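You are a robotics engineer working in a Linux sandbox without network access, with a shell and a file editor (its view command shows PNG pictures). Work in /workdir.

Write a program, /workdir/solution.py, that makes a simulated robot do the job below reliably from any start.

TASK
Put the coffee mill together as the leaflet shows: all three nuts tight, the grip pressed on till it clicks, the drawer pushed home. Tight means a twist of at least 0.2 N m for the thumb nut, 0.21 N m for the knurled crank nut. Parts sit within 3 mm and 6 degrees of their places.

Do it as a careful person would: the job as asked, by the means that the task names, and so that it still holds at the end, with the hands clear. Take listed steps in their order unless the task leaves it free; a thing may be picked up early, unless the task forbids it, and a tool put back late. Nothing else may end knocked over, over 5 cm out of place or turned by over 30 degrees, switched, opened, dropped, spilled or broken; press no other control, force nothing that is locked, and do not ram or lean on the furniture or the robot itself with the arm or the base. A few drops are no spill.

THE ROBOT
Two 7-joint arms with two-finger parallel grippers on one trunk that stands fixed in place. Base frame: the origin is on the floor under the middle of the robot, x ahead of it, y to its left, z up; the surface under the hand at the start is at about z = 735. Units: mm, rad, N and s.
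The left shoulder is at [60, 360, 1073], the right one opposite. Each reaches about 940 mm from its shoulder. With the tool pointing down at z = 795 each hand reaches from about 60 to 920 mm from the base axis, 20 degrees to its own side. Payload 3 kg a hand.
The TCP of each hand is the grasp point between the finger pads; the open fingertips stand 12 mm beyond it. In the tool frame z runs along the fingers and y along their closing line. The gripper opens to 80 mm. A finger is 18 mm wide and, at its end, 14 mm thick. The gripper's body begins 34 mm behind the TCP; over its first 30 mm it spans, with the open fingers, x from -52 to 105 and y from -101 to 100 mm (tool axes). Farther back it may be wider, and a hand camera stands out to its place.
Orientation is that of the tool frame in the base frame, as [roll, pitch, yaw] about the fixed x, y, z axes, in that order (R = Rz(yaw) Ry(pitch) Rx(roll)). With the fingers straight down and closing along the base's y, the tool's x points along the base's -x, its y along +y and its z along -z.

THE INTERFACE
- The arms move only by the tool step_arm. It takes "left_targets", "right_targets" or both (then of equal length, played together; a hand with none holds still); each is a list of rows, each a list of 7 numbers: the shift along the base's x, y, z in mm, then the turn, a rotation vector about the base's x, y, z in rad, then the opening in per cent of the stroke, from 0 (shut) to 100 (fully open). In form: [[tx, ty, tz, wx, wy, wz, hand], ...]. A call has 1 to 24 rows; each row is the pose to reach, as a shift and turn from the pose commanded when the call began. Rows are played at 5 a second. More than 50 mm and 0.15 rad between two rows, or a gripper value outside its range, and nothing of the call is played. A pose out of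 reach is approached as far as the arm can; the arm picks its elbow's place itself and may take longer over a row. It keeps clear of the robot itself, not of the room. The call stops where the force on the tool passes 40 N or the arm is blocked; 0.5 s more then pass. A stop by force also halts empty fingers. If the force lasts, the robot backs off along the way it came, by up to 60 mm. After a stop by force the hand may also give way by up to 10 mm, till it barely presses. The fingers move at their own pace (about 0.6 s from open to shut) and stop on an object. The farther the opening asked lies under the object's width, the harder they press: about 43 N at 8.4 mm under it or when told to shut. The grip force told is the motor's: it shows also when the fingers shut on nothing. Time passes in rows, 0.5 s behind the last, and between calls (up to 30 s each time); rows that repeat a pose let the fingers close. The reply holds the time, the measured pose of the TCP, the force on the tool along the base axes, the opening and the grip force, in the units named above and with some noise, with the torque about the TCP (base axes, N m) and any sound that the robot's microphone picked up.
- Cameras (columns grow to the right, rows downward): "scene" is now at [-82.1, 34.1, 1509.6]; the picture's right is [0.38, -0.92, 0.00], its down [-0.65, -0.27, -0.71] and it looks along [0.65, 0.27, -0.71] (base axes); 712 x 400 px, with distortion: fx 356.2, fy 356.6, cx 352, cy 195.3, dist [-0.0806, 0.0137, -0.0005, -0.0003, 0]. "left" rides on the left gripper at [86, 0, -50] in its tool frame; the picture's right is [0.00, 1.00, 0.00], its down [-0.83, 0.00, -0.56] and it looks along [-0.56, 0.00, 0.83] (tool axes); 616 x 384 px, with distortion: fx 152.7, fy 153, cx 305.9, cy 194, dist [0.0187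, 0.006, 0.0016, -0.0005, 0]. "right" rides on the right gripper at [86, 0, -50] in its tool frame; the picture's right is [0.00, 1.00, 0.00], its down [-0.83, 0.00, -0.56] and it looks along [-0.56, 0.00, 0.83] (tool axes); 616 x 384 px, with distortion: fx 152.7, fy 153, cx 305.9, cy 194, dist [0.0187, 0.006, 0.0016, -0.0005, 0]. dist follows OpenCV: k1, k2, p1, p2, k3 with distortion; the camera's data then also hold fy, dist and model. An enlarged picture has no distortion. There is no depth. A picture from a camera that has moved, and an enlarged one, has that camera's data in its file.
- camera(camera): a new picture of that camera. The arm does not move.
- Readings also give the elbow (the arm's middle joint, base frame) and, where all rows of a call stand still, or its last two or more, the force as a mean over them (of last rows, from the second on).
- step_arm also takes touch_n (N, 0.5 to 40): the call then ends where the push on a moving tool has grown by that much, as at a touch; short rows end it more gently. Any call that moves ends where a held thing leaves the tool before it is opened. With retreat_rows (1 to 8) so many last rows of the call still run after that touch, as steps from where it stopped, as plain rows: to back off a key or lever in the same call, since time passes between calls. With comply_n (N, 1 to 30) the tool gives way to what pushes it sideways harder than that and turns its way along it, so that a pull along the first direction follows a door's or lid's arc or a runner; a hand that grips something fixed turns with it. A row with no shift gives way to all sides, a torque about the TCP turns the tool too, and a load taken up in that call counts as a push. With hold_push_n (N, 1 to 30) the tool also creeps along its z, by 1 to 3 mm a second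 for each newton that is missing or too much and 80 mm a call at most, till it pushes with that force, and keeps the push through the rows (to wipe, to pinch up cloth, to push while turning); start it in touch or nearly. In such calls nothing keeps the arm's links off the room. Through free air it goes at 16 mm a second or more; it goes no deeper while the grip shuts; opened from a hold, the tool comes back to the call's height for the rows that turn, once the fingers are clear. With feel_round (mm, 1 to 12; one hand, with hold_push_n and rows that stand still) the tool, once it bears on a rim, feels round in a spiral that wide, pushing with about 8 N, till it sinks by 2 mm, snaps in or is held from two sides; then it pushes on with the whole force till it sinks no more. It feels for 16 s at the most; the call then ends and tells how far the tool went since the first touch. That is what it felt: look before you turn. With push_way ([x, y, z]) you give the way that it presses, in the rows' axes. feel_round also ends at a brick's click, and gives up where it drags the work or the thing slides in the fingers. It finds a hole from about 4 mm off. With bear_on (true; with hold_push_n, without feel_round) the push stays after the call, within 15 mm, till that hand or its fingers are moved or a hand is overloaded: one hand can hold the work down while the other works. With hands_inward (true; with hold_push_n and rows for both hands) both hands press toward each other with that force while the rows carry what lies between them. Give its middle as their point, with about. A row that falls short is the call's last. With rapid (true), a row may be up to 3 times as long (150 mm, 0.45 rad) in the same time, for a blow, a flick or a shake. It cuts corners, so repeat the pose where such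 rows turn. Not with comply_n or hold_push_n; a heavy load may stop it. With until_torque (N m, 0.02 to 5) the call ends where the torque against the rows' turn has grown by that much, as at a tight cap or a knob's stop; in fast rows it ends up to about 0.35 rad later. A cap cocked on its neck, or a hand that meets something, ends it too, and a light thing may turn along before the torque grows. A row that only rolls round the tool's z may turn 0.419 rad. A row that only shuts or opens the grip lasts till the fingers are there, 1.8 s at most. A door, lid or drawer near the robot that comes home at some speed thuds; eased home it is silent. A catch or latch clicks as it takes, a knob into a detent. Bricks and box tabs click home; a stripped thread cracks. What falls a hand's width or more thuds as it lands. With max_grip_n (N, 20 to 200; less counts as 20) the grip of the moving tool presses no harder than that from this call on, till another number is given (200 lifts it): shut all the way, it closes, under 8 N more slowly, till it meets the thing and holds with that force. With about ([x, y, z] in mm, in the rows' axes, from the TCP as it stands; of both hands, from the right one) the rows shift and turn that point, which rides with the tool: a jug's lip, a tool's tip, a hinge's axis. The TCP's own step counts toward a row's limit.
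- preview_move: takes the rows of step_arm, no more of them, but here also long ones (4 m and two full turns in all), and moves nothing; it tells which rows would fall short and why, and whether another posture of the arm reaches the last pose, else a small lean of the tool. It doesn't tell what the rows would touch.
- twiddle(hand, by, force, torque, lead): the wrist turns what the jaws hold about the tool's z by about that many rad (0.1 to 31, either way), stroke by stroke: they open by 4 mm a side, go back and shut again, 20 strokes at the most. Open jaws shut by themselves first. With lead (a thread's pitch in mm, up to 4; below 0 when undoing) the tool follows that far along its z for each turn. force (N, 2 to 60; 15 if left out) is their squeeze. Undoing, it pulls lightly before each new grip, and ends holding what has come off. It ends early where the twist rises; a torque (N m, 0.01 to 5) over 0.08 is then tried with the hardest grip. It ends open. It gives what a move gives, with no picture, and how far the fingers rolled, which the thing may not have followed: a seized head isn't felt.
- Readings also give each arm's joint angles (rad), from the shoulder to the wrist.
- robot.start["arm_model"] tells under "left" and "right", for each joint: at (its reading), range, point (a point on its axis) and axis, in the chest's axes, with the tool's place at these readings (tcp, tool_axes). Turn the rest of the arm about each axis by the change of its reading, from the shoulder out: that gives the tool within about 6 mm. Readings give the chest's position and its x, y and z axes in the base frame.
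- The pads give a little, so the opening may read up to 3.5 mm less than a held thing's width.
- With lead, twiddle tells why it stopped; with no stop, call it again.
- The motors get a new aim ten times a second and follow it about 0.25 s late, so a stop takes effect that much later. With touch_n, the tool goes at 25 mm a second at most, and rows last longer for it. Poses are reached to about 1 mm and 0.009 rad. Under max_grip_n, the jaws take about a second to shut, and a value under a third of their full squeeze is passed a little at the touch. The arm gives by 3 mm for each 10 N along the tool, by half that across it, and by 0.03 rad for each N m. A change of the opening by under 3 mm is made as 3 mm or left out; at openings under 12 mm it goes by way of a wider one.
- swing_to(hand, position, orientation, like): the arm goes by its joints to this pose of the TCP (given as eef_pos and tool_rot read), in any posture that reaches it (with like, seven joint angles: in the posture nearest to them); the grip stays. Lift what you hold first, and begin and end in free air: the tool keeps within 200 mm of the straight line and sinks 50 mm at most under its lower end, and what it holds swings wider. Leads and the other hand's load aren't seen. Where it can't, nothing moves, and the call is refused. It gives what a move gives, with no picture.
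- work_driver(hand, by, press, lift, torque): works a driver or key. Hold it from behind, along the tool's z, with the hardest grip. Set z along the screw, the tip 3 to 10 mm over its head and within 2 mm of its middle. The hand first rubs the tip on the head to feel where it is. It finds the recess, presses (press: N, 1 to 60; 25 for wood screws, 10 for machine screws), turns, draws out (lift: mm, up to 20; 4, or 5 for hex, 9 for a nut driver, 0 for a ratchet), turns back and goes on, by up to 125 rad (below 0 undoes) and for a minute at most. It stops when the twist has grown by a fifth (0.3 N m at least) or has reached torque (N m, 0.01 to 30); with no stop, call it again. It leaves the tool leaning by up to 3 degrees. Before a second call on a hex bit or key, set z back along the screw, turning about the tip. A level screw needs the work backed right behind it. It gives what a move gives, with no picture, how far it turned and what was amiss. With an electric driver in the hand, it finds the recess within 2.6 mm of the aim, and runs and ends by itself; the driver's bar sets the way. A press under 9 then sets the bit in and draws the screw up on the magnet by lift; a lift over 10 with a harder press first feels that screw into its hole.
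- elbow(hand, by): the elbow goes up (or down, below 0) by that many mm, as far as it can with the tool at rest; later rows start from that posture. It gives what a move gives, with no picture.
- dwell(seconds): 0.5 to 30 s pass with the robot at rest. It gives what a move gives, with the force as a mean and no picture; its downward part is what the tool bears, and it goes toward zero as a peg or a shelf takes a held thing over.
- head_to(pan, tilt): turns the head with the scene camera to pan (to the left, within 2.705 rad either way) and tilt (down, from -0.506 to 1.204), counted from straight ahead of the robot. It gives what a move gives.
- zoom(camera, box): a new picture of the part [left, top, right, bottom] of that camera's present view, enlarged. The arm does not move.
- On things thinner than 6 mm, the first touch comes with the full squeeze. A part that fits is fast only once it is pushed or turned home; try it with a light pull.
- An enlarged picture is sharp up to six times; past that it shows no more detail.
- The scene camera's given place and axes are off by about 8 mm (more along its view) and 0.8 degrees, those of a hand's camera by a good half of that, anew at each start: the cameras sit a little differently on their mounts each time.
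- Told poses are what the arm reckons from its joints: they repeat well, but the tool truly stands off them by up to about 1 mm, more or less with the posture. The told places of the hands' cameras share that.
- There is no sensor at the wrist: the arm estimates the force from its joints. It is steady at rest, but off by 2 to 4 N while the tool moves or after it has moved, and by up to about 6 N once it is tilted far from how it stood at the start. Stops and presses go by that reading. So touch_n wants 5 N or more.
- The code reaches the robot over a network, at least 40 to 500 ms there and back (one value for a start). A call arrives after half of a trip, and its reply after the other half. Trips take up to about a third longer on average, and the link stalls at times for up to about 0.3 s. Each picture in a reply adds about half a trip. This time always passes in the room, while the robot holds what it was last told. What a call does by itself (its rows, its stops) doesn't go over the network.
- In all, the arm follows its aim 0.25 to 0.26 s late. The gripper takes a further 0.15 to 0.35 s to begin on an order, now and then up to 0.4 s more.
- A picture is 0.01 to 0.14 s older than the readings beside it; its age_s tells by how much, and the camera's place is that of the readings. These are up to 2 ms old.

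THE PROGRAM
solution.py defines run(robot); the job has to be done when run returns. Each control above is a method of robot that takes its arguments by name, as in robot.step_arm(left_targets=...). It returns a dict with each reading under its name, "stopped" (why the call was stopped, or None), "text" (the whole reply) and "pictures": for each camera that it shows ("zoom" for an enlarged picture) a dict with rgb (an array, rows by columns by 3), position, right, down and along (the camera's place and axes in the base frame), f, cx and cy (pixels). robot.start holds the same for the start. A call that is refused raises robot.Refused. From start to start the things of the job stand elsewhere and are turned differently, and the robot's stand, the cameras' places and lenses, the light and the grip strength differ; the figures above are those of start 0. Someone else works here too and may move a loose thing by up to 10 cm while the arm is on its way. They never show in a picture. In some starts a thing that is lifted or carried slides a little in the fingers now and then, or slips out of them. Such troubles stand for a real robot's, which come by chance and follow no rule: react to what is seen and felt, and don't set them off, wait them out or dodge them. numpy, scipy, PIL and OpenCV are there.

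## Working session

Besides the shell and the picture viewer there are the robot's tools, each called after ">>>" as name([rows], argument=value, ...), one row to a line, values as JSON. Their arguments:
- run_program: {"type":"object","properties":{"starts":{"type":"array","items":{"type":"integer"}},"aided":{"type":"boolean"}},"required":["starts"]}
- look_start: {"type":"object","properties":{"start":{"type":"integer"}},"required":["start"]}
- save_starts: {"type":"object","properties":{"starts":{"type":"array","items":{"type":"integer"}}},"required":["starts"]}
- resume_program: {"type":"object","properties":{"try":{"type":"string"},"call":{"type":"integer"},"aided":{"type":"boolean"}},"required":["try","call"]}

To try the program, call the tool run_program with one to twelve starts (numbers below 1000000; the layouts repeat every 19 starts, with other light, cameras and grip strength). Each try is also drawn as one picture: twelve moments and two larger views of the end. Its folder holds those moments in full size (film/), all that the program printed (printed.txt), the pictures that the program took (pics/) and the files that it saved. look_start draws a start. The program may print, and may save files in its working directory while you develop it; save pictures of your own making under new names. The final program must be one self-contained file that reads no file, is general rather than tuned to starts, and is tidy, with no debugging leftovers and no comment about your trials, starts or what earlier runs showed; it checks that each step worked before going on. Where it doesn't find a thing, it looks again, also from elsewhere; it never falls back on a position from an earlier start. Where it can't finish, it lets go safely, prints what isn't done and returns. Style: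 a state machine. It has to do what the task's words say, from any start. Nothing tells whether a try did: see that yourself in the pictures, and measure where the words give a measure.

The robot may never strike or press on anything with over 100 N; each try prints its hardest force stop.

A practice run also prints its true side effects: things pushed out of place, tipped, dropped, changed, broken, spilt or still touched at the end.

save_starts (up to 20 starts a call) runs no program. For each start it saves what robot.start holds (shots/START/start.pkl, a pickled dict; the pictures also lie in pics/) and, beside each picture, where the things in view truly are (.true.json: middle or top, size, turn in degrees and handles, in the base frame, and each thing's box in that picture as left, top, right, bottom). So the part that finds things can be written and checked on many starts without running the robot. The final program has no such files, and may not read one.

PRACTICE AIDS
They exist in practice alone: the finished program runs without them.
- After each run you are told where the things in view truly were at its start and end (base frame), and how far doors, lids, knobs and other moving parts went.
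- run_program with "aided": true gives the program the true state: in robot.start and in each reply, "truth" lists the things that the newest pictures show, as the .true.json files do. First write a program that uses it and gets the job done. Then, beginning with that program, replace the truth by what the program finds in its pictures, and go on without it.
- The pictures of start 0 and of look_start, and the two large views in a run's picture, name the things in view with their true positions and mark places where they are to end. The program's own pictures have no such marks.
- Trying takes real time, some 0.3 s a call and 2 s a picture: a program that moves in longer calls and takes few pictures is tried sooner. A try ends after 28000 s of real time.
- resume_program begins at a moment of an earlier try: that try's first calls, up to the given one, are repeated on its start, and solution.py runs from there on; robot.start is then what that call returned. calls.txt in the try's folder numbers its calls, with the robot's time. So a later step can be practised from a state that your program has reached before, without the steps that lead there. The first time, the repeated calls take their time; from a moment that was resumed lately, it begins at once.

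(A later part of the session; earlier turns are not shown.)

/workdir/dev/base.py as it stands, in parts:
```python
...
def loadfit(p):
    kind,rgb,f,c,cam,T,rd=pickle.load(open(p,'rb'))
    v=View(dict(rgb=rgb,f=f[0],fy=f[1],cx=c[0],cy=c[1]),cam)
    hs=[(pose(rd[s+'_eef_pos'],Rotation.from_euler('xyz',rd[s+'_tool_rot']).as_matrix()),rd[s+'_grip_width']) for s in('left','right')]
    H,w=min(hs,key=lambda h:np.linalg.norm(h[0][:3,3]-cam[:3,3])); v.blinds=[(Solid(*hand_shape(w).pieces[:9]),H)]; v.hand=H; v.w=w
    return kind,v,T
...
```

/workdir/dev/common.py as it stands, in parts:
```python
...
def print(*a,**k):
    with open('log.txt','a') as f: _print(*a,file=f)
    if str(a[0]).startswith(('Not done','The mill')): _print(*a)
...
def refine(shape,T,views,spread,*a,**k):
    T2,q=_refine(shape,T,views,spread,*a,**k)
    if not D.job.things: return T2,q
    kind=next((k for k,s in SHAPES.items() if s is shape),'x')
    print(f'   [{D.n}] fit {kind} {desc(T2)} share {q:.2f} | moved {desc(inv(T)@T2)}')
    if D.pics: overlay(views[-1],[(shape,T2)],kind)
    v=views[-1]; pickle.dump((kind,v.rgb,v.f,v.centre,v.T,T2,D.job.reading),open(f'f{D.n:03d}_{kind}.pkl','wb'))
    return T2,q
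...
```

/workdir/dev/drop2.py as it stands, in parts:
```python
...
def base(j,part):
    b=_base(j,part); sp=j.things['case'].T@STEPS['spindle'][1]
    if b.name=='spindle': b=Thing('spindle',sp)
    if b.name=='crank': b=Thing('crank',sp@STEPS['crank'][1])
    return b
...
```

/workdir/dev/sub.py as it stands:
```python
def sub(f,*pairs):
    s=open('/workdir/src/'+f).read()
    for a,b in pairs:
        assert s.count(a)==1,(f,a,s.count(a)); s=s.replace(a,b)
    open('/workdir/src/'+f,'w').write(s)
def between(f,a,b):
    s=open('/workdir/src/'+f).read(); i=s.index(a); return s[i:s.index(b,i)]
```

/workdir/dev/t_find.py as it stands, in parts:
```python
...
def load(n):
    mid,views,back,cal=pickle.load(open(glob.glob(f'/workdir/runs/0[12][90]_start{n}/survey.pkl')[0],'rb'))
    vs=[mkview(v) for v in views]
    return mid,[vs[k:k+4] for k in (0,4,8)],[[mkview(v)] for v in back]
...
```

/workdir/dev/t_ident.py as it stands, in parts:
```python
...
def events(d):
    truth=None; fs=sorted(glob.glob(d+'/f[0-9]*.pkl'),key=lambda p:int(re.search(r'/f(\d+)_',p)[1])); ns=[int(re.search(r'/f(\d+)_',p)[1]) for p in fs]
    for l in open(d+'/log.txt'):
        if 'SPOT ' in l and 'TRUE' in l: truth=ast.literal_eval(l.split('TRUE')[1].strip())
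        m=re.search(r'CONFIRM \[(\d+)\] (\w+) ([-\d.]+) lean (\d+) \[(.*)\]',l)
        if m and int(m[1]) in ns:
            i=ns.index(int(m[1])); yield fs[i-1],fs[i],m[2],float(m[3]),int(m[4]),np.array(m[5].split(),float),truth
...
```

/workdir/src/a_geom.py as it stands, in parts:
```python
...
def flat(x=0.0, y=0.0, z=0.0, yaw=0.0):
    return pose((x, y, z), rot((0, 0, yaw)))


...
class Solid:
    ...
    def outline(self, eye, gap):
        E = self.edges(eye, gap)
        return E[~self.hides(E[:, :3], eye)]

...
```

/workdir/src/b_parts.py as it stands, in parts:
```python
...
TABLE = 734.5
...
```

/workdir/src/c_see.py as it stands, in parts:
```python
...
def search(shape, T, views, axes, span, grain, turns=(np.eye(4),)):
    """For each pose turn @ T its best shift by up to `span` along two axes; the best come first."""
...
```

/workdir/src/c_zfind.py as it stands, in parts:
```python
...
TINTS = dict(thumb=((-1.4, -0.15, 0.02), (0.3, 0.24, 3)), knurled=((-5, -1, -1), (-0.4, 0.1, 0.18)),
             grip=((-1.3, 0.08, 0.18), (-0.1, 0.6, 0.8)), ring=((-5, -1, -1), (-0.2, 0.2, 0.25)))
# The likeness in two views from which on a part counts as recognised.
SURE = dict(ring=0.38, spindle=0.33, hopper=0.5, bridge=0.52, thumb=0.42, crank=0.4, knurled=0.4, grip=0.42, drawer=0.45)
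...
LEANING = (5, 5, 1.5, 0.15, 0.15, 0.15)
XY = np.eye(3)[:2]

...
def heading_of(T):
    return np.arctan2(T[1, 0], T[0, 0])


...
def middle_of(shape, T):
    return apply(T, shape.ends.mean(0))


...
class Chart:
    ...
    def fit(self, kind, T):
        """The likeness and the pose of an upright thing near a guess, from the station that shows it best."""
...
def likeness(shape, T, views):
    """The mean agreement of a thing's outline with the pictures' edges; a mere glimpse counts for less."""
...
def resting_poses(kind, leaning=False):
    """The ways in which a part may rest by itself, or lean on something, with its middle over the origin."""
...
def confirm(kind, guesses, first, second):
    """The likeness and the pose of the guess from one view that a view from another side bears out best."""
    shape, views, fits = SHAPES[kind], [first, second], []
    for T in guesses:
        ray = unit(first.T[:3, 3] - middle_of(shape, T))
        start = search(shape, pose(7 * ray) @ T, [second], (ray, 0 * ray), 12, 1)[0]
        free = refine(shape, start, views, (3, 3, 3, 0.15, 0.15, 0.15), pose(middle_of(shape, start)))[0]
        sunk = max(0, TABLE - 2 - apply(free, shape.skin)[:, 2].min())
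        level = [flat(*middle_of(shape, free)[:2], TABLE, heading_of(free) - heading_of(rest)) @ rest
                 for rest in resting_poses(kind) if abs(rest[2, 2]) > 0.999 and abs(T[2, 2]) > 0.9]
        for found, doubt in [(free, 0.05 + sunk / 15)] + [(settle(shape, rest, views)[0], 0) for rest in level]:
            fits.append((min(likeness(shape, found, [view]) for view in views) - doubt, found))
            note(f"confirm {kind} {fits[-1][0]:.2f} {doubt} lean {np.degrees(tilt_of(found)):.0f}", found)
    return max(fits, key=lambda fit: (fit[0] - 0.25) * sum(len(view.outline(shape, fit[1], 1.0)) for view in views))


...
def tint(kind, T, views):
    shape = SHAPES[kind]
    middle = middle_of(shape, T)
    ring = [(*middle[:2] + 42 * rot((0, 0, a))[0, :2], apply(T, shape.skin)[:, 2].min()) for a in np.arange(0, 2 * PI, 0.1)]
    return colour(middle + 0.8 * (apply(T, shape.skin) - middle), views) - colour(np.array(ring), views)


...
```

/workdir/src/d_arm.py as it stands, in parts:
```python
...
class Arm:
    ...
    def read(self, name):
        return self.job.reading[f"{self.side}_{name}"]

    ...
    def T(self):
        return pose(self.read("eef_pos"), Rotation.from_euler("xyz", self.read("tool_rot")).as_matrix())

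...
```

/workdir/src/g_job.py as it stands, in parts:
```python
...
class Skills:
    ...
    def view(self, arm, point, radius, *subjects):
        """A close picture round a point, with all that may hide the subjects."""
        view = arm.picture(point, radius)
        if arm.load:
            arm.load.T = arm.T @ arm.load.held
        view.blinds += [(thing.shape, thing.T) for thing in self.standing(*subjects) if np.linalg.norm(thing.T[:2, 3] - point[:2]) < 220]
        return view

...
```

View /tmp/m.png

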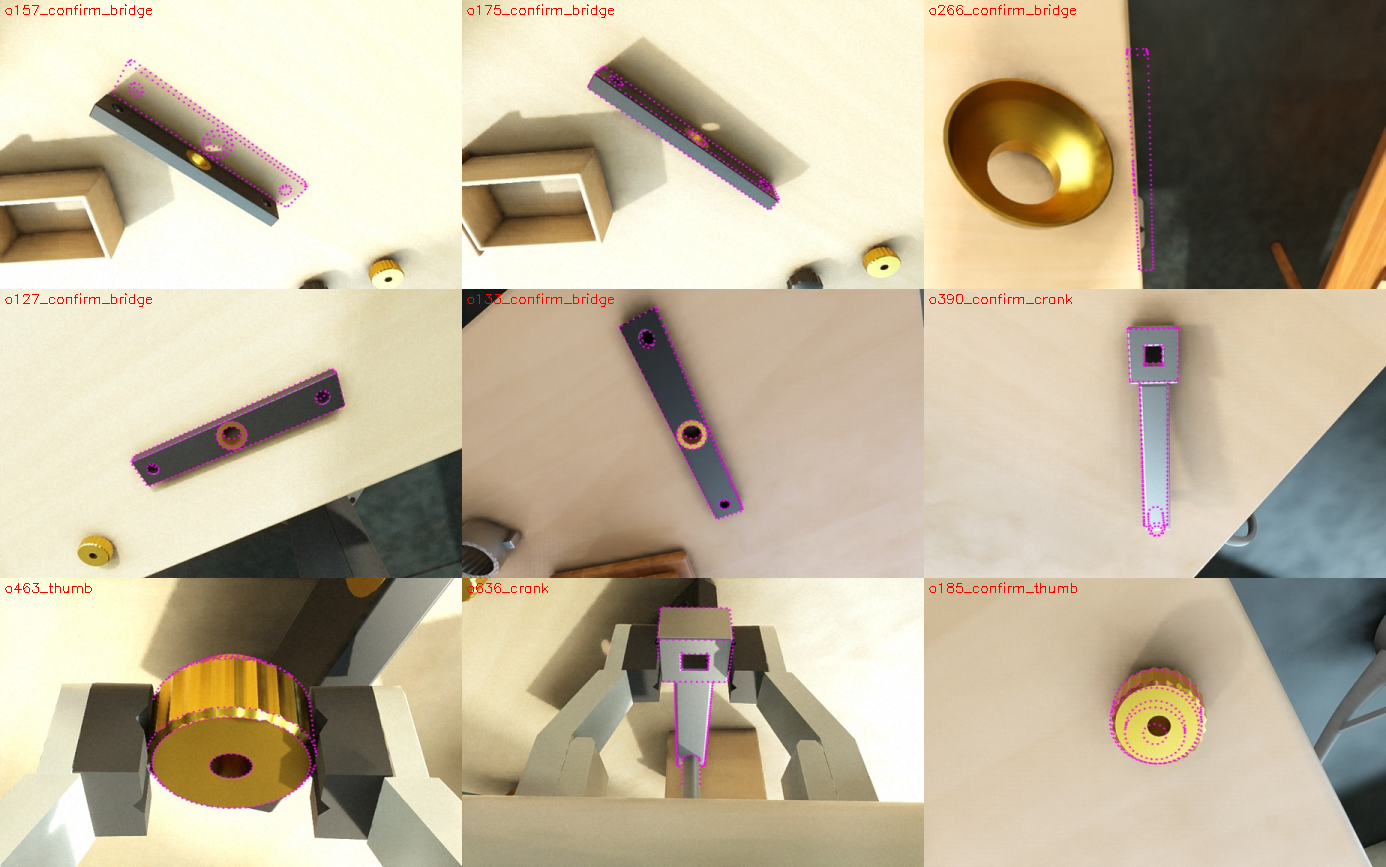

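```bash
cd /workdir && cat dev/t_ident.py dev/t_spot.py; grep "\] recognise bridge" runs/042_start11/log.txt | awk '$4>0.3' | sed -n 1,70p | cut -c1-150; grep "\[18[35]\] \(recognise\|confirm\)" runs/042_start17/log.txt | awk '$4>0.2' | cut -c1-150 | head -30
```

```text
exec(open('/workdir/dev/base.py').read())
import glob,re,ast
note=lambda *a:None
def events(d):
    truth=None; fs=sorted(glob.glob(d+'/f[0-9]*.pkl'),key=lambda p:int(re.search(r'/f(\d+)_',p)[1])); ns=[int(re.search(r'/f(\d+)_',p)[1]) for p in fs]
    for l in open(d+'/log.txt'):
        if 'SPOT ' in l and 'TRUE' in l: truth=ast.literal_eval(l.split('TRUE')[1].strip())
        m=re.search(r'CONFIRM \[(\d+)\] (\w+) ([-\d.]+) lean (\d+) \[(.*)\]',l)
        if m and int(m[1]) in ns:
            i=ns.index(int(m[1])); yield fs[i-1],fs[i],m[2],float(m[3]),int(m[4]),np.array(m[5].split(),float),truth
def ident(kind,first,second,point):
    shape=SHAPES[kind]; reach=np.linalg.norm(np.ptp(shape.ends,axis=0))/2; spot=np.r_[point[:2],TABLE]
    fits=recognise(kind,spot,[first],14,1)[:3]
    if all(s<0.65 for s,_ in fits): fits+=recognise(kind,spot,[first],8+reach/2,2,leaning=True)[:3]
    if max(s for s,_ in fits)<0.4: return 0,fits[0][1]
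    return confirm(kind,[T for s,T in fits if s>0.3],first,second)
if __name__=='__main__':
  kinds=sys.argv[1].split(',')
  for d in sys.argv[2:]:
    last=None
    for a,b,kind,s0,l0,p,truth in events(d):
        if kind not in kinds or last is not None and np.linalg.norm(p-last)<4: continue
        last=p; t=min(truth or [([0,0,0],0,0)],key=lambda t:np.linalg.norm(p-t[0])); t0=time.time()
        s,T=ident(kind,loadfit(a)[1],loadfit(b)[1],p); m=middle_of(SHAPES[kind],T)
        print(b[5:],f'old {s0:.2f}/{l0} new {s:.2f}/{np.degrees(tilt_of(T)):.0f} z{m[2]:.0f} true {t[2]} z{t[0][2]:.0f} off {np.linalg.norm((m-t[0])[:2]):.0f} {time.time()-t0:.0f}s',flush=True)
exec(open('/workdir/dev/base.py').read())
import glob
note=lambda *a:None
for p in sys.argv[1:]:
    d=os.path.dirname(p); n=int(os.path.basename(p)[4:-4]); name,around,top,Ts=pickle.load(open(p,'rb'))
    r=Fake(); r.start=pickle.load(open('/workdir/shots/0/start.pkl','rb')); j=Job(r); j.top=top
    j.things={k:Thing(k,T) for k,T in Ts.items()}; part=Thing(name,np.eye(4)); part.width=1
    views=[mkview(pickle.load(open(f'{d}/v{k:03d}.pkl','rb'))) for k in range(n-3,n+1)]
    out=[]; j.identify=lambda arms,part,point,reach: out.append((point-(0,0,TABLE)).round()) or False
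    t0=time.time(); j.spot_part(None,part,views,around,[]); print(p[-24:],name,around.round(),out,f'{time.time()-t0:.0f}s',flush=True)
   [122] recognise bridge 0.83 0.83 [-1.13 -0.02 -0.03] lean 0 [491.58  -7.73 734.56] yaw 85.24 tilt [-0.01 -0.  ]
   [122] recognise bridge 0.83 0.83 [-1.13 -0.02 -0.03] lean 0 [491.56  -7.73 734.57] yaw 85.31 tilt [-0.01 -0.  ]
   [122] recognise bridge 0.49 0.49 [-0.75  0.08  0.16] lean 84 [482.58  -2.68 744.73] yaw 84.70 tilt [-84.15   0.14]
   [122] recognise bridge 0.43 0.43 [-0.44  0.08  0.17] lean 89 [479.    -7.86 745.22] yaw 86.14 tilt [-89.01   0.69]
   [122] recognise bridge 0.33 0.33 [-0.82 -0.   -0.01] lean 0 [497.39  54.37 734.58] yaw 85.80 tilt [ 0. -0.]
   [122] recognise bridge 0.33 0.33 [-0.89 -0.   -0.01] lean 0 [496.85  54.4  734.58] yaw 86.37 tilt [ 0. -0.]
   [122] recognise bridge 0.36 0.36 [-0.02  0.01  0.02] lean 89 [467.11  31.08 745.21] yaw -90.89 tilt [-88.9   -0.22]
   [122] recognise bridge 0.43 0.43 [-0.    0.01  0.02] lean 89 [466.81  20.79 745.2 ] yaw -94.33 tilt [-88.92  -0.11]
   [122] recognise bridge 0.43 0.43 [-1.02 -0.   -0.05] lean 0 [486.49 -70.04 734.59] yaw 85.52 tilt [-0.01  0.  ]
   [122] recognise bridge 0.43 0.43 [-1.02 -0.   -0.05] lean 0 [486.57 -69.96 734.59] yaw 85.69 tilt [-0.01  0.  ]
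   [122] recognise bridge 0.32 0.32 [-0.16  0.03  0.08] lean 90 [475.86 -50.07 745.34] yaw 84.77 tilt [-90.28  -0.1 ]
   [122] recognise bridge 0.34 0.34 [-0.13  0.02  0.06] lean 89 [475.93 -48.28 745.2 ] yaw 85.87 tilt [-89.02   0.16]
   [122] recognise bridge 0.83 0.83 [-1.13 -0.02 -0.03] lean 0 [491.58  -7.73 734.56] yaw 85.24 tilt [-0.01 -0.  ]
   [122] recognise bridge 0.83 0.83 [-1.13 -0.02 -0.03] lean 0 [491.56  -7.73 734.57] yaw 85.31 tilt [-0.01 -0.  ]
   [122] recognise bridge 0.49 0.49 [-0.75  0.08  0.16] lean 84 [482.58  -2.68 744.73] yaw 84.70 tilt [-84.15   0.14]
   [122] recognise bridge 0.43 0.43 [-0.44  0.08  0.17] lean 89 [479.    -7.86 745.22] yaw 86.14 tilt [-89.01   0.69]
   [122] recognise bridge 0.83 0.83 [-1.13 -0.02 -0.03] lean 0 [491.6   -7.72 734.56] yaw 85.18 tilt [-0.01 -0.01]
   [122] recognise bridge 0.83 0.83 [-1.13 -0.02 -0.03] lean 0 [491.57  -7.74 734.56] yaw 85.27 tilt [-0.01 -0.  ]
   [122] recognise bridge 0.42 0.42 [-0.48  0.08  0.18] lean 90 [479.54  -8.25 745.3 ] yaw 84.99 tilt [-89.9    0.16]
   [122] recognise bridge 0.41 0.41 [-0.5   0.08  0.18] lean 91 [479.69  -8.65 745.41] yaw 84.98 tilt [-91.23  -0.79]
   [125] recognise bridge 0.73 0.73 [-0.9  -0.01 -0.01] lean 0 [491.26  -7.94 734.47] yaw 84.94 tilt [ 0.   -0.01]
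   [125] recognise bridge 0.73 0.73 [-0.9  -0.01 -0.01] lean 0 [491.26  -7.94 734.47] yaw 84.94 tilt [ 0.   -0.01]
   [125] recognise bridge 0.47 0.47 [-1.04  0.12  0.23] lean 90 [472.52  -2.64 745.31] yaw -90.27 tilt [-90.19   1.34]
   [125] recognise bridge 0.49 0.49 [-0.96  0.12  0.23] lean 89 [472.24  -2.18 745.17] yaw -97.46 tilt [-88.68   0.81]
   [152] recognise bridge 0.36 0.36 [-0.4   0.06  0.14] lean 0 [608.94  24.19 734.59] yaw 84.67 tilt [-0.  0.]
   [152] recognise bridge 0.36 0.36 [-0.4   0.06  0.14] lean 0 [608.96  24.3  734.59] yaw 84.65 tilt [-0.  0.]
   [152] recognise bridge 0.64 0.64 [-0.23  0.07  0.12] lean 84 [594.97   5.64 744.75] yaw -95.36 tilt [-83.99  -0.12]
   [152] recognise bridge 0.63 0.63 [-0.23  0.07  0.12] lean 84 [594.99   6.06 744.75] yaw -95.44 tilt [-83.93  -0.22]
   [152] recognise bridge 0.44 0.44 [-0.49  0.07  0.16] lean 0 [606.43  -2.73 734.59] yaw 84.63 tilt [ 0. -0.]
   [152] recognise bridge 0.36 0.36 [-0.52  0.07  0.16] lean 0 [607.25  -3.83 734.59] yaw 81.24 tilt [-0.  0.]
   [152] recognise bridge 0.62 0.62 [-0.26  0.06  0.12] lean 83 [594.99   6.01 744.67] yaw -95.59 tilt [-83.23  -0.32]
   [152] recognise bridge 0.62 0.62 [-0.26  0.06  0.12] lean 83 [594.99   6.06 744.67] yaw -95.58 tilt [-83.23  -0.29]
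   [152] recognise bridge 0.44 0.44 [-0.49  0.07  0.16] lean 0 [606.42  -2.64 734.59] yaw 84.58 tilt [ 0. -0.]
   [152] recognise bridge 0.44 0.44 [-0.49  0.07  0.16] lean 0 [606.42  -2.6  734.59] yaw 84.66 tilt [-0. -0.]
   [152] recognise bridge 0.62 0.62 [-0.26  0.06  0.12] lean 83 [595.     6.19 744.68] yaw -95.34 tilt [-83.24   0.03]
   [152] recognise bridge 0.62 0.62 [-0.26  0.06  0.12] lean 83 [595.     6.18 744.68] yaw -95.39 tilt [-83.23  -0.02]
   [152] recognise bridge 0.37 0.37 [ 0.24 -0.02 -0.04] lean 93 [637.93 -78.   745.6 ] yaw -54.18 tilt [-93.24   0.21]
   [152] recognise bridge 0.44 0.44 [-0.49  0.07  0.16] lean 0 [606.43  -2.69 734.59] yaw 84.61 tilt [ 0. -0.]
   [152] recognise bridge 0.43 0.43 [-0.5   0.07  0.16] lean 0 [606.43  -3.33 734.6 ] yaw 84.50 tilt [ 0. -0.]
   [152] recognise bridge 0.62 0.62 [-0.26  0.06  0.12] lean 83 [595.     6.18 744.67] yaw -95.38 tilt [-83.21  -0.02]
   [152] recognise bridge 0.62 0.62 [-0.26  0.06  0.12] lean 83 [595.     6.16 744.67] yaw -95.42 tilt [-83.23  -0.07]
   [155] recognise bridge 0.43 0.43 [-0.52  0.07  0.17] lean 0 [606.12  -0.76 734.57] yaw 84.70 tilt [-0.01 -0.  ]
   [155] recognise bridge 0.43 0.43 [-0.52  0.07  0.17] lean 0 [606.13  -0.74 734.57] yaw 84.71 tilt [-0.01  0.  ]
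   [155] recognise bridge 0.63 0.63 [-0.26  0.07  0.14] lean 91 [605.61   3.5  745.41] yaw 85.01 tilt [-91.22   0.54]
   [155] recognise bridge 0.56 0.56 [-0.26  0.07  0.14] lean 89 [595.62   4.44 745.19] yaw -95.66 tilt [-88.78  -0.49]
   [155] recognise bridge 0.45 0.45 [-0.53  0.07  0.17] lean 3 [606.2    0.57 738.62] yaw -95.27 tilt [0.42 2.75]
   [155] recognise bridge 0.48 0.48 [-0.55  0.08  0.17] lean 13 [606.62   7.2  749.8 ] yaw 84.81 tilt [ -1.32 -12.47]
   [155] recognise bridge 0.42 0.42 [-0.49  0.07  0.17] lean 9 [606.16   2.36 750.22] yaw -95.43 tilt [ 1.08 -9.21]
   [155] recognise bridge 0.33 0.33 [-0.55  0.08  0.17] lean 23 [605.6    3.81 739.07] yaw 84.45 tilt [23.11  0.98]
   [155] recognise bridge 0.33 0.33 [-0.55  0.08  0.17] lean 20 [605.37  -1.25 738.41] yaw 85.63 tilt [19.35 -4.98]
   [155] recognise bridge 0.48 0.48 [-0.54  0.08  0.17] lean 13 [606.62   7.18 749.68] yaw -95.19 tilt [ 1.36 12.46]
   [160] recognise bridge 0.32 0.32 [-0.32  0.04  0.08] lean 9 [660.69 -78.24 749.91] yaw 126.30 tilt [-3.01 -8.93]
   [160] recognise bridge 0.31 0.31 [-0.37  0.06  0.12] lean 17 [603.95 -30.78 738.83] yaw 83.38 tilt [ 13.18 -10.8 ]
   [160] recognise bridge 0.31 0.31 [-0.53  0.07  0.13] lean 4 [ 686.54 -114.57  749.57] yaw -54.46 tilt [3.72 1.73]
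   [164] recognise bridge 0.40 0.40 [-0.06  0.11  0.05] lean 28 [ 476.53 -278.32  738.97] yaw -179.76 tilt [28.37  0.5 ]
   [170] recognise bridge 0.38 0.38 [-0.46  0.05  0.12] lean 0 [604.88  -2.64 734.58] yaw 84.87 tilt [0. 0.]
   [170] recognise bridge 0.38 0.38 [-0.45  0.05  0.11] lean 0 [604.84  -2.94 734.57] yaw 84.87 tilt [0. 0.]
   [170] recognise bridge 0.37 0.37 [-0.71  0.08  0.17] lean 91 [603.13  -8.73 745.41] yaw -84.94 tilt [-90.86   0.09]
   [170] recognise bridge 0.37 0.37 [-0.53  0.06  0.13] lean 90 [599.46  -9.71 745.29] yaw -87.86 tilt [-89.89   0.23]
   [170] recognise bridge 0.42 0.42 [-0.46  0.05  0.12] lean 0 [604.19  -8.67 734.55] yaw 84.84 tilt [-0.  0.]
   [170] recognise bridge 0.42 0.42 [-0.46  0.05  0.12] lean 0 [604.21  -8.71 734.55] yaw 84.80 tilt [-0.  0.]
   [170] recognise bridge 0.42 0.42 [-0.29  0.05  0.1 ] lean 89 [592.54 -17.05 745.23] yaw -95.27 tilt [-89.14  -0.01]
   [170] recognise bridge 0.42 0.42 [-0.29  0.05  0.1 ] lean 89 [592.52 -17.37 745.23] yaw -95.06 tilt [-89.19   0.21]
   [170] recognise bridge 0.41 0.41 [-0.46  0.05  0.12] lean 0 [604.57  -5.56 734.57] yaw 84.82 tilt [-0. -0.]
   [170] recognise bridge 0.42 0.42 [-0.46  0.05  0.12] lean 0 [604.21  -8.58 734.54] yaw 84.75 tilt [-0.  0.]
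   [170] recognise bridge 0.54 0.54 [-1.26  0.14  0.26] lean 90 [611.91  -9.44 745.3 ] yaw -94.67 tilt [-89.71   0.6 ]
   [170] recognise bridge 0.62 0.62 [-0.54 -0.11 -0.11] lean 89 [620.76  -8.84 745.15] yaw -95.70 tilt [-89.14  -0.56]
   [170] recognise bridge 0.41 0.41 [-0.46  0.05  0.12] lean 0 [604.57  -5.54 734.59] yaw 84.88 tilt [-0. -0.]
   [170] recognise bridge 0.42 0.42 [-0.46  0.05  0.12] lean 0 [604.21  -8.71 734.55] yaw 84.83 tilt [-0.  0.]
   [170] recognise bridge 0.38 0.38 [-0.55  0.06  0.14] lean 90 [599.57  -9.72 745.32] yaw -88.27 tilt [-90.13   0.24]
   [185] confirm thumb 0.23 0.18696154699706918 lean 4 [694.24 136.17 731.  ] yaw -3.32 tilt [3.58 1.1 ]
   [185] confirm thumb 0.30 0 lean 0 [694.09 135.61 733.85] yaw -3.26 tilt [-0.01 -0.01]
   [185] confirm thumb 0.21 0 lean 179 [694.46 136.14 749.87] yaw -48.76 tilt [165.3   68.66]
   [185] confirm thumb 0.27 0.05 lean 175 [694.64 134.66 749.82] yaw 33.56 tilt [-166.74   53.49]
   [185] confirm thumb 0.29 0 lean 0 [694.25 135.54 733.99] yaw -2.00 tilt [-0.   -0.01]
   [185] confirm thumb 0.31 0 lean 177 [694.55 134.79 749.61] yaw 16.62 tilt [-174.8    27.17]
   [185] confirm thumb 0.30 0 lean 177 [694.53 134.79 749.53] yaw -55.73 tilt [ -90.06 -152.45]
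   [185] confirm thumb 0.27 0.18430099542334422 lean 4 [694.11 136.13 731.1 ] yaw 15.09 tilt [4.06 0.71]
   [185] confirm thumb 0.30 0 lean 0 [694.14 135.57 733.96] yaw 15.19 tilt [-0.01 -0.01]
   [185] confirm thumb 0.21 0 lean 178 [694.53 136.08 749.69] yaw -43.55 tilt [155.72  87.17]
```

```bash
cd /workdir && grep -h "\] recognise bridge" runs/0{35,36,37,38,39,40,41,42}_start*/log.txt | awk '$5>0.6' | sed 's/.*recognise bridge//; s/\[ */[/g' | awk '{print $3,$4,$5,$7}' | sort | uniq -c | sort -k1 -n -r | head -30; python3 - <<'EOF'
exec(open('/workdir/dev/base.py').read())
exec(open('/workdir/dev/t_ident.py').read().split("if __name__")[0])
import glob
for d in sorted(glob.glob('runs/04[012]_start*')):
    for a,b,kind,s0,l0,p,truth in events(d):
        t=min(truth or [([0,0,0],0,0)],key=lambda t:np.linalg.norm(p-t[0]))
        if np.linalg.norm(p[:2]-t[0][:2])>8: continue
        sides=[]
        for f in(a,b):
            _,_,_,_,cam,_,rd=pickle.load(open(f,'rb')); sides.append(min(('left','right'),key=lambda s:np.linalg.norm(rd[s+'_eef_pos']-cam[:3,3]))[0])
        if sides[0]!=sides[1] or s0<SURE[kind]+0.05: print(b[5:],sides,kind,s0,l0,t[2])
EOF
```

```text
     14 [-0.74 -0.17 -0.15] 0
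      8 [-1.13 -0.17 -0.1 lean
      8 [-1.1 -0.12 -0.11] 0
      8 [-0.88 -0.18 -0.17] 0
      7 [-1.21 -0.13 -0.17] 0
      6 [-1.17 -0.12 -0.1 lean
      6 [-1.13 -0.02 -0.03] 0
      6 [-1.09 -0.18 -0.11] 0
      6 [-1.07 -0.19 -0.2 lean
      6 [-0.94 -0.13 -0.17] 0
      6 [-0.86 -0.18 -0.2 lean
      6 [-0.83 -0.22 -0.21] 0
      6 [-0.73 -0.17 -0.19] 0
      6 [-0.26 0.06 0.12] 83
      4 [-1.28 -0.16 -0.18] 0
      4 [-1.2 -0.16 -0.19] 0
      4 [-1.13 -0.19 -0.16] 0
      4 [-1.04 -0.21 -0.19] 0
      4 [-1.01 -0.01 -0.09] 89
      4 [-1.01 -0.01 -0.08] 90
      4 [-1. -0.18 -0.19] 0
      4 [-0.97 -0.2 -0.21] 0
      4 [-0.95 -0.19 -0.19] 0
      4 [-0.81 -0.09 -0.12] 87
      4 [-0.8 -0.08 -0.12] 93
      4 [-0.79 -0.08 -0.08] 0
      4 [-0.7 -0.09 -0.09] 0
      4 [-0.65 -0.22 -0.2 lean
      2 [-1.3 -0.13 -0.12] 0
      2 [-1.25 -0.12 -0.12] 0
040_start10/f077_ring.pkl ['l', 'l'] ring 0.4 17 17
040_start10/f095_ring.pkl ['l', 'l'] ring 0.38 17 17
040_start10/f302_spindle.pkl ['l', 'r'] spindle 0.3 95 94
040_start10/f309_spindle.pkl ['r', 'r'] spindle 0.32 101 94
040_start10/f649_crank.pkl ['l', 'l'] crank 0.43 0 0
040_start14/f789_drawer.pkl ['r', 'r'] drawer 0.42 19 24
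040_start15/f135_spindle.pkl ['l', 'l'] spindle 0.35 94 95
040_start15/f150_spindle.pkl ['l', 'l'] spindle 0.36 95 95
040_start15/f167_spindle.pkl ['l', 'l'] spindle 0.35 94 95
040_start15/f172_spindle.pkl ['l', 'l'] spindle 0.27 101 95
040_start15/f450_bridge.pkl ['l', 'l'] bridge 0.07 32 108
040_start15/f1053_knurled.pkl ['l', 'l'] knurled 0.44 0 180
040_start9/f190_spindle.pkl ['l', 'l'] spindle 0.34 94 94
041_start33/f233_thumb.pkl ['l', 'l'] thumb 0.46 0 180
041_start33/f268_thumb.pkl ['l', 'l'] thumb 0.46 1 180
041_start33/f332_thumb.pkl ['l', 'l'] thumb 0.46 1 180
042_start11/f175_bridge.pkl ['l', 'l'] bridge 0.53 88 90
042_start11/f355_thumb.pkl ['l', 'r'] thumb 0.62 0 0
042_start17/f185_thumb.pkl ['r', 'l'] thumb 0.31 177 0
042_start17/f212_thumb.pkl ['l', 'l'] thumb 0.15 0 0
042_start17/f306_thumb.pkl ['r', 'l'] thumb 0.55 0 0
042_start17/f390_crank.pkl ['l', 'l'] crank 0.44 8 171grep: runs/036_start*/log.txt: No such file or directory
grep: runs/037_start*/log.txt: No such file or directory
grep: runs/038_start*/log.txt: No such file or directory
```

```bash
cd /workdir && cp -r src src_old6 && python3 - <<'EOF'
exec(open('dev/sub.py').read())
sub('c_zfind.py',("""            fits.append((min(likeness(shape, found, [view]) for view in views) - doubt, found))
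""","""            alone = [refine(shape, found, [view], CAMERA_PLAY, reaches=(6, 3))[0] for view in views]
            fits.append((min(likeness(shape, seen, [view]) for seen, view in zip(alone, views)) - doubt, found))
"""),
("""    return max(fits, key=lambda fit: (fit[0] - 0.25) * sum(len(view.outline(shape, fit[1], 1.0)) for view in views))""",
"""    return max(fits, key=lambda fit: (fit[0] - 0.25) * sum(len(view.outline(shape, fit[1], 1.0)) for view in views))"""),
("""            if abs""","""            if abs""") if 0 else ("XY = np.eye(3)[:2]","CAMERA_PLAY = (0.25, 0.25, 0.25, 0.001, 0.001, 0.001)\nXY = np.eye(3)[:2]"),
("""        level = [flat(*middle_of(shape, free)[:2], TABLE, heading_of(free) - heading_of(rest)) @ rest
                 for rest in resting_poses(kind) if abs(rest[2, 2]) > 0.999 and abs(T[2, 2]) > 0.9]
""","""        level = [flat(*middle_of(shape, free)[:2], TABLE, heading_of(free) - heading_of(rest)) @ rest
                 for rest in resting_poses(kind) if abs(rest[2, 2]) > 0.97 and abs(T[2, 2]) > 0.9]
"""))
EOF
sed -i 's/if max(s for s,_ in fits)<0.4: return/if max(s for s,_ in fits)<0.3: return/; s/if s>0.3\]/if s>0.29]/' dev/t_ident.py
(timeout 570 python3 dev/t_ident.py thumb,knurled,grip,ring,crank runs/042_start17 runs/042_start3 runs/041_start33 > /tmp/a.txt 2>&1 &
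timeout 570 python3 dev/t_ident.py spindle,ring,knurled,crank runs/040_start10 runs/040_start15 runs/040_start9 > /tmp/b.txt 2>&1 ; wait); cat /tmp/a.txt /tmp/b.txt
```

```text
042_start17/f185_thumb.pkl old 0.31/177 new 0.39/0 z741 true 0 z742 off 0 3s
042_start17/f270_thumb.pkl old 0.63/0 new 0.64/0 z743 true 0 z742 off 1 1s
042_start17/f306_thumb.pkl old 0.55/0 new 0.59/0 z741 true 0 z742 off 0 3s
042_start17/f390_crank.pkl old 0.44/8 new 0.53/171 z741 true 171 z742 off 1 22s
042_start17/f441_knurled.pkl old 0.55/0 new 0.56/0 z745 true 0 z745 off 1 2s
042_start17/f471_knurled.pkl old 0.04/109 new -0.01/71 z761 true 180 z10 off 804 2s
042_start17/f475_knurled.pkl old 0.05/0 new 0.15/0 z744 true 180 z10 off 875 2s
042_start17/f480_knurled.pkl old -0.07/44 new -0.03/31 z743 true 180 z10 off 926 2s
042_start17/f492_knurled.pkl old -0.04/0 new 0.07/56 z745 true 180 z10 off 880 2s
042_start17/f513_knurled.pkl old -0.15/45 new 0.08/47 z744 true 180 z10 off 815 2s
042_start17/f664_grip.pkl old 0.59/180 new 0.60/180 z752 true 180 z752 off 1 1s
042_start17/f695_grip.pkl old 0.64/75 new 0.65/75 z748 true 75 z749 off 1 1s
042_start17/f723_grip.pkl old 0.72/0 new 0.72/0 z752 true 0 z752 off 1 1s
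042_start3/f272_thumb.pkl old 0.01/57 new 0.00/89 z748 true 0 z742 off 163 2s
042_start3/f331_thumb.pkl old 0.54/0 new 0.60/0 z743 true 0 z742 off 1 3s
042_start3/f380_crank.pkl old 0.46/0 new 0.50/0 z748 true 0 z748 off 1 14s
042_start3/f504_knurled.pkl old 0.59/179 new 0.60/179 z745 true 180 z745 off 1 1s
042_start3/f540_knurled.pkl old 0.54/89 new 0.55/89 z749 true 89 z749 off 1 2s
042_start3/f572_knurled.pkl old 0.61/0 new 0.61/0 z744 true 0 z745 off 1 1s
042_start3/f620_grip.pkl old 0.63/75 new 0.63/75 z749 true 75 z749 off 1 1s
042_start3/f653_grip.pkl old 0.67/0 new 0.68/0 z752 true 0 z752 off 1 1s
041_start33/f145_thumb.pkl old 0.59/0 new 0.69/0 z743 true 0 z742 off 1 1s
041_start33/f233_thumb.pkl old 0.46/0 new 0.54/180 z742 true 180 z742 off 1 3s
041_start33/f248_thumb.pkl old 0.47/1 new 0.59/180 z742 true 180 z742 off 1 3s
040_start10/f055_ring.pkl old 0.58/17 new 0.60/17 z754 true 17 z755 off 2 13s
040_start10/f173_ring.pkl old 0.59/0 new 0.63/0 z748 true 0 z748 off 1 9s
040_start10/f223_spindle.pkl old 0.42/94 new 0.44/94 z743 true 95 z744 off 1 15s
040_start10/f238_spindle.pkl old 0.40/94 new 0.40/94 z742 true 94 z744 off 2 15s
040_start10/f271_spindle.pkl old 0.50/96 new 0.47/96 z742 true 94 z744 off 2 14s
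040_start10/f302_spindle.pkl old 0.30/95 new 0.33/96 z743 true 94 z744 off 1 14s
040_start10/f309_spindle.pkl old 0.32/101 new 0.40/94 z742 true 94 z744 off 0 15s
040_start10/f323_spindle.pkl old 0.44/94 new 0.44/94 z742 true 94 z744 off 0 15s
040_start10/f649_crank.pkl old 0.43/0 new 0.43/0 z748 true 0 z748 off 3 22s
040_start10/f692_knurled.pkl old 0.62/1 new 0.66/0 z744 true 0 z745 off 1 1s
040_start15/f052_ring.pkl old 0.69/0 new 0.69/0 z749 true 0 z748 off 1 9s
040_start15/f078_ring.pkl old 0.70/0 new 0.71/0 z749 true 0 z748 off 1 9s
040_start15/f125_spindle.pkl old 0.44/94 new 0.44/94 z743 true 95 z744 off 1 14s
040_start15/f172_spindle.pkl old 0.27/101 new 0.41/94 z743 true 95 z744 off 1 15s
040_start15/f177_spindle.pkl old 0.12/56 new 0.56/94 z745 true 95 z744 off 1 14s
040_start15/f228_spindle.pkl old 0.08/97 new 0.07/59 z771 true 95 z744 off 493 15s
040_start15/f244_spindle.pkl old 0.08/58 new 0.21/90 z744 true 95 z744 off 488 15s
040_start15/f266_spindle.pkl old 0.08/38 new 0.03/40 z782 true 95 z744 off 199 14s
040_start15/f280_spindle.pkl old 0.10/102 new 0.14/95 z749 true 95 z744 off 225 14s
040_start15/f948_crank.pkl old 0.24/14 new 0.30/171 z740 true 90 z745 off 331 22s
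040_start15/f998_knurled.pkl old 0.65/178 new 0.74/179 z745 true 180 z745 off 0 1s
040_start15/f1025_knurled.pkl old 0.55/0 new 0.47/179 z745 true 180 z745 off 0 1s
040_start15/f1053_knurled.pkl old 0.44/0 new 0.50/179 z745 true 180 z745 off 1 2s
040_start9/f054_ring.pkl old 0.63/0 new 0.65/0 z749 true 0 z748 off 1 10s
040_start9/f115_spindle.pkl old 0.46/95 new 0.46/95 z743 true 95 z744 off 0 15s
040_start9/f131_spindle.pkl old 0.46/94 new 0.46/94 z743 true 94 z744 off 1 14s
040_start9/f146_spindle.pkl old 0.44/94 new 0.44/94 z743 true 94 z744 off 0 14s
040_start9/f190_spindle.pkl old 0.34/94 new 0.34/94 z741 true 94 z744 off 0 15s
040_start9/f584_crank.pkl old 0.54/0 new 0.54/0 z748 true 0 z748 off 0 22s
040_start9/f703_knurled.pkl old 0.52/0 new 0.51/179 z745 true 180 z745 off 0 3s
```

```bash
cd /workdir && cat dev/t_find.py | head -30; python3 - <<'EOF'
exec(open('/workdir/dev/base.py').read())
import glob,re
out=[]
for d in sorted(glob.glob('runs/0[34]*_start*')):
    fs=sorted(glob.glob(d+'/f*_bridge.pkl'),key=lambda p:int(re.search(r'/f(\d+)_',p)[1]))
    if not fs: continue
    try: k,v,T=loadfit(fs[0])
    except Exception: continue
    if abs(T[2,3]-TABLE)<2: out.append(tint('bridge',T,[v]))
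out=np.array(out); print(len(out),out.min(0),out.max(0),np.percentile(out,95,axis=0))
EOF
```

```text
exec(open('/workdir/dev/bundle.py').read())
import glob
LOG=[]
def note(tag,T): LOG.append((tag,T))
def load(n):
    mid,views,back,cal=pickle.load(open(glob.glob(f'/workdir/runs/0[12][90]_start{n}/survey.pkl')[0],'rb'))
    vs=[mkview(v) for v in views]
    return mid,[vs[k:k+4] for k in (0,4,8)],[[mkview(v)] for v in back]
def offline_survey(n):
    mid,st,back=load(n); j=fake_job(n); st=iter(st); back=iter(back)
    for a in j.arms: a.move=lambda *a,**k:None; a.calibrated=True; a.overlook=lambda:next(st); a.zoom=lambda *a:next(back)[0]
    j.survey(480,0); return j
if __name__=='__main__':
  for n in map(int,sys.argv[1:]):
    LOG.clear(); t0=time.time(); j=offline_survey(n); tr=from_truth(all_truth(n))
    s=f'{n} '+' '.join(t.split()[1][:2]+t.split()[2][2:] for t,_ in LOG)+f' missing {[t.name for t in j.missing]} |'
    for k,t in j.things.items():
        if k=='leaflet': s+=f' le({t.T[0,3]:.0f},{t.T[1,3]:.0f},{np.degrees(yaw_of(t.T)):.0f})'; continue
        d,o=min(((np.linalg.norm(o.T[:2,3]-t.T[:2,3]),o) for o in tr.values() if o.kind==t.kind),key=lambda x:x[0])
        e=abs(np.degrees(wrap(yaw_of(t.T)-yaw_of(o.T),2*PI if k=='case' else PERIODS.get(k,1e-3))))
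        if d>5 or e>4: s+=f' {k} d{d:.0f} e{e:.0f}'
    pickle.dump(({k:t.T for k,t in j.things.items()},j.top),open(f'/workdir/dev/got{n}.pkl','wb'))
    print(s,f'{time.time()-t0:.0f}s',flush=True)
37 [-1.39 -0.31 -0.26] [-0.35 -0.04 -0.05] [-0.37 -0.06 -0.08]
```

```bash
cd /workdir && python3 - <<'EOF'
exec(open('dev/sub.py').read())
sub('c_zfind.py',("""ring=((-5, -1, -1), (-0.2, 0.2, 0.25)))""","""ring=((-5, -1, -1), (-0.2, 0.2, 0.25)),
             bridge=((-5, -1, -1), (-0.15, 0.05, 0.06)))"""))
EOF
ls runs/042_start11/spot*.pkl | head -8; python3 dev/t_spot.py $(ls runs/042_start11/spot*.pkl | grep "spot\(152\|170\|185\|199\)") &  python3 dev/t_spot.py $(ls runs/042_start11/spot*.pkl | grep "spot2[0-9][0-9]\." | head -4); wait
```

```text
runs/042_start11/spot053.pkl
runs/042_start11/spot1010.pkl
runs/042_start11/spot1023.pkl
runs/042_start11/spot1040.pkl
runs/042_start11/spot1058.pkl
runs/042_start11/spot1074.pkl
runs/042_start11/spot1092.pkl
runs/042_start11/spot1104.pkl
/042_start11/spot152.pkl bridge [557.  -5.] [array([ 619., -201.,    0.]), array([607.,  -1.,   0.]), array([615., -67.,   0.])] 40s
042_start11/spot1522.pkl knurled [ 498. -170.] [array([ 608., -204.,    0.]), array([600., -74.,   0.]), array([590., -48.,   0.])] 3s
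/042_start11/spot217.pkl bridge [600.  -7.] [array([612.,  -8.,  11.]), array([ 612., -199.,    0.])] 66s
/042_start11/spot170.pkl bridge [557.  -5.] [array([626.,  -9.,  11.]), array([627.,  61.,   0.]), array([ 619., -199.,    0.])] 50s
/042_start11/spot229.pkl bridge [525. 402.] [array([427., 418.,   0.]), array([429., 358.,   0.]), array([527., 530.,   0.])] 35s
/042_start11/spot246.pkl bridge [525. 402.] [array([613., 194.,   0.]), array([665., 158.,   0.]), array([527., 552.,   0.])] 40s
/042_start11/spot185.pkl bridge [600.  -7.] [array([ 652., -191.,    0.]), array([592., -11.,   0.]), array([608.,  67.,   0.])] 62s
/042_start11/spot261.pkl bridge [ 622. -140.] [array([611.,  -8.,  11.]), array([ 598., -196.,    0.]), array([ 634., -230.,    0.])] 51s
/042_start11/spot199.pkl bridge [600.  -7.] [array([615.,  24.,  11.]), array([ 678., -117.,    0.]), array([ 630., -193.,    0.])] 67s
```

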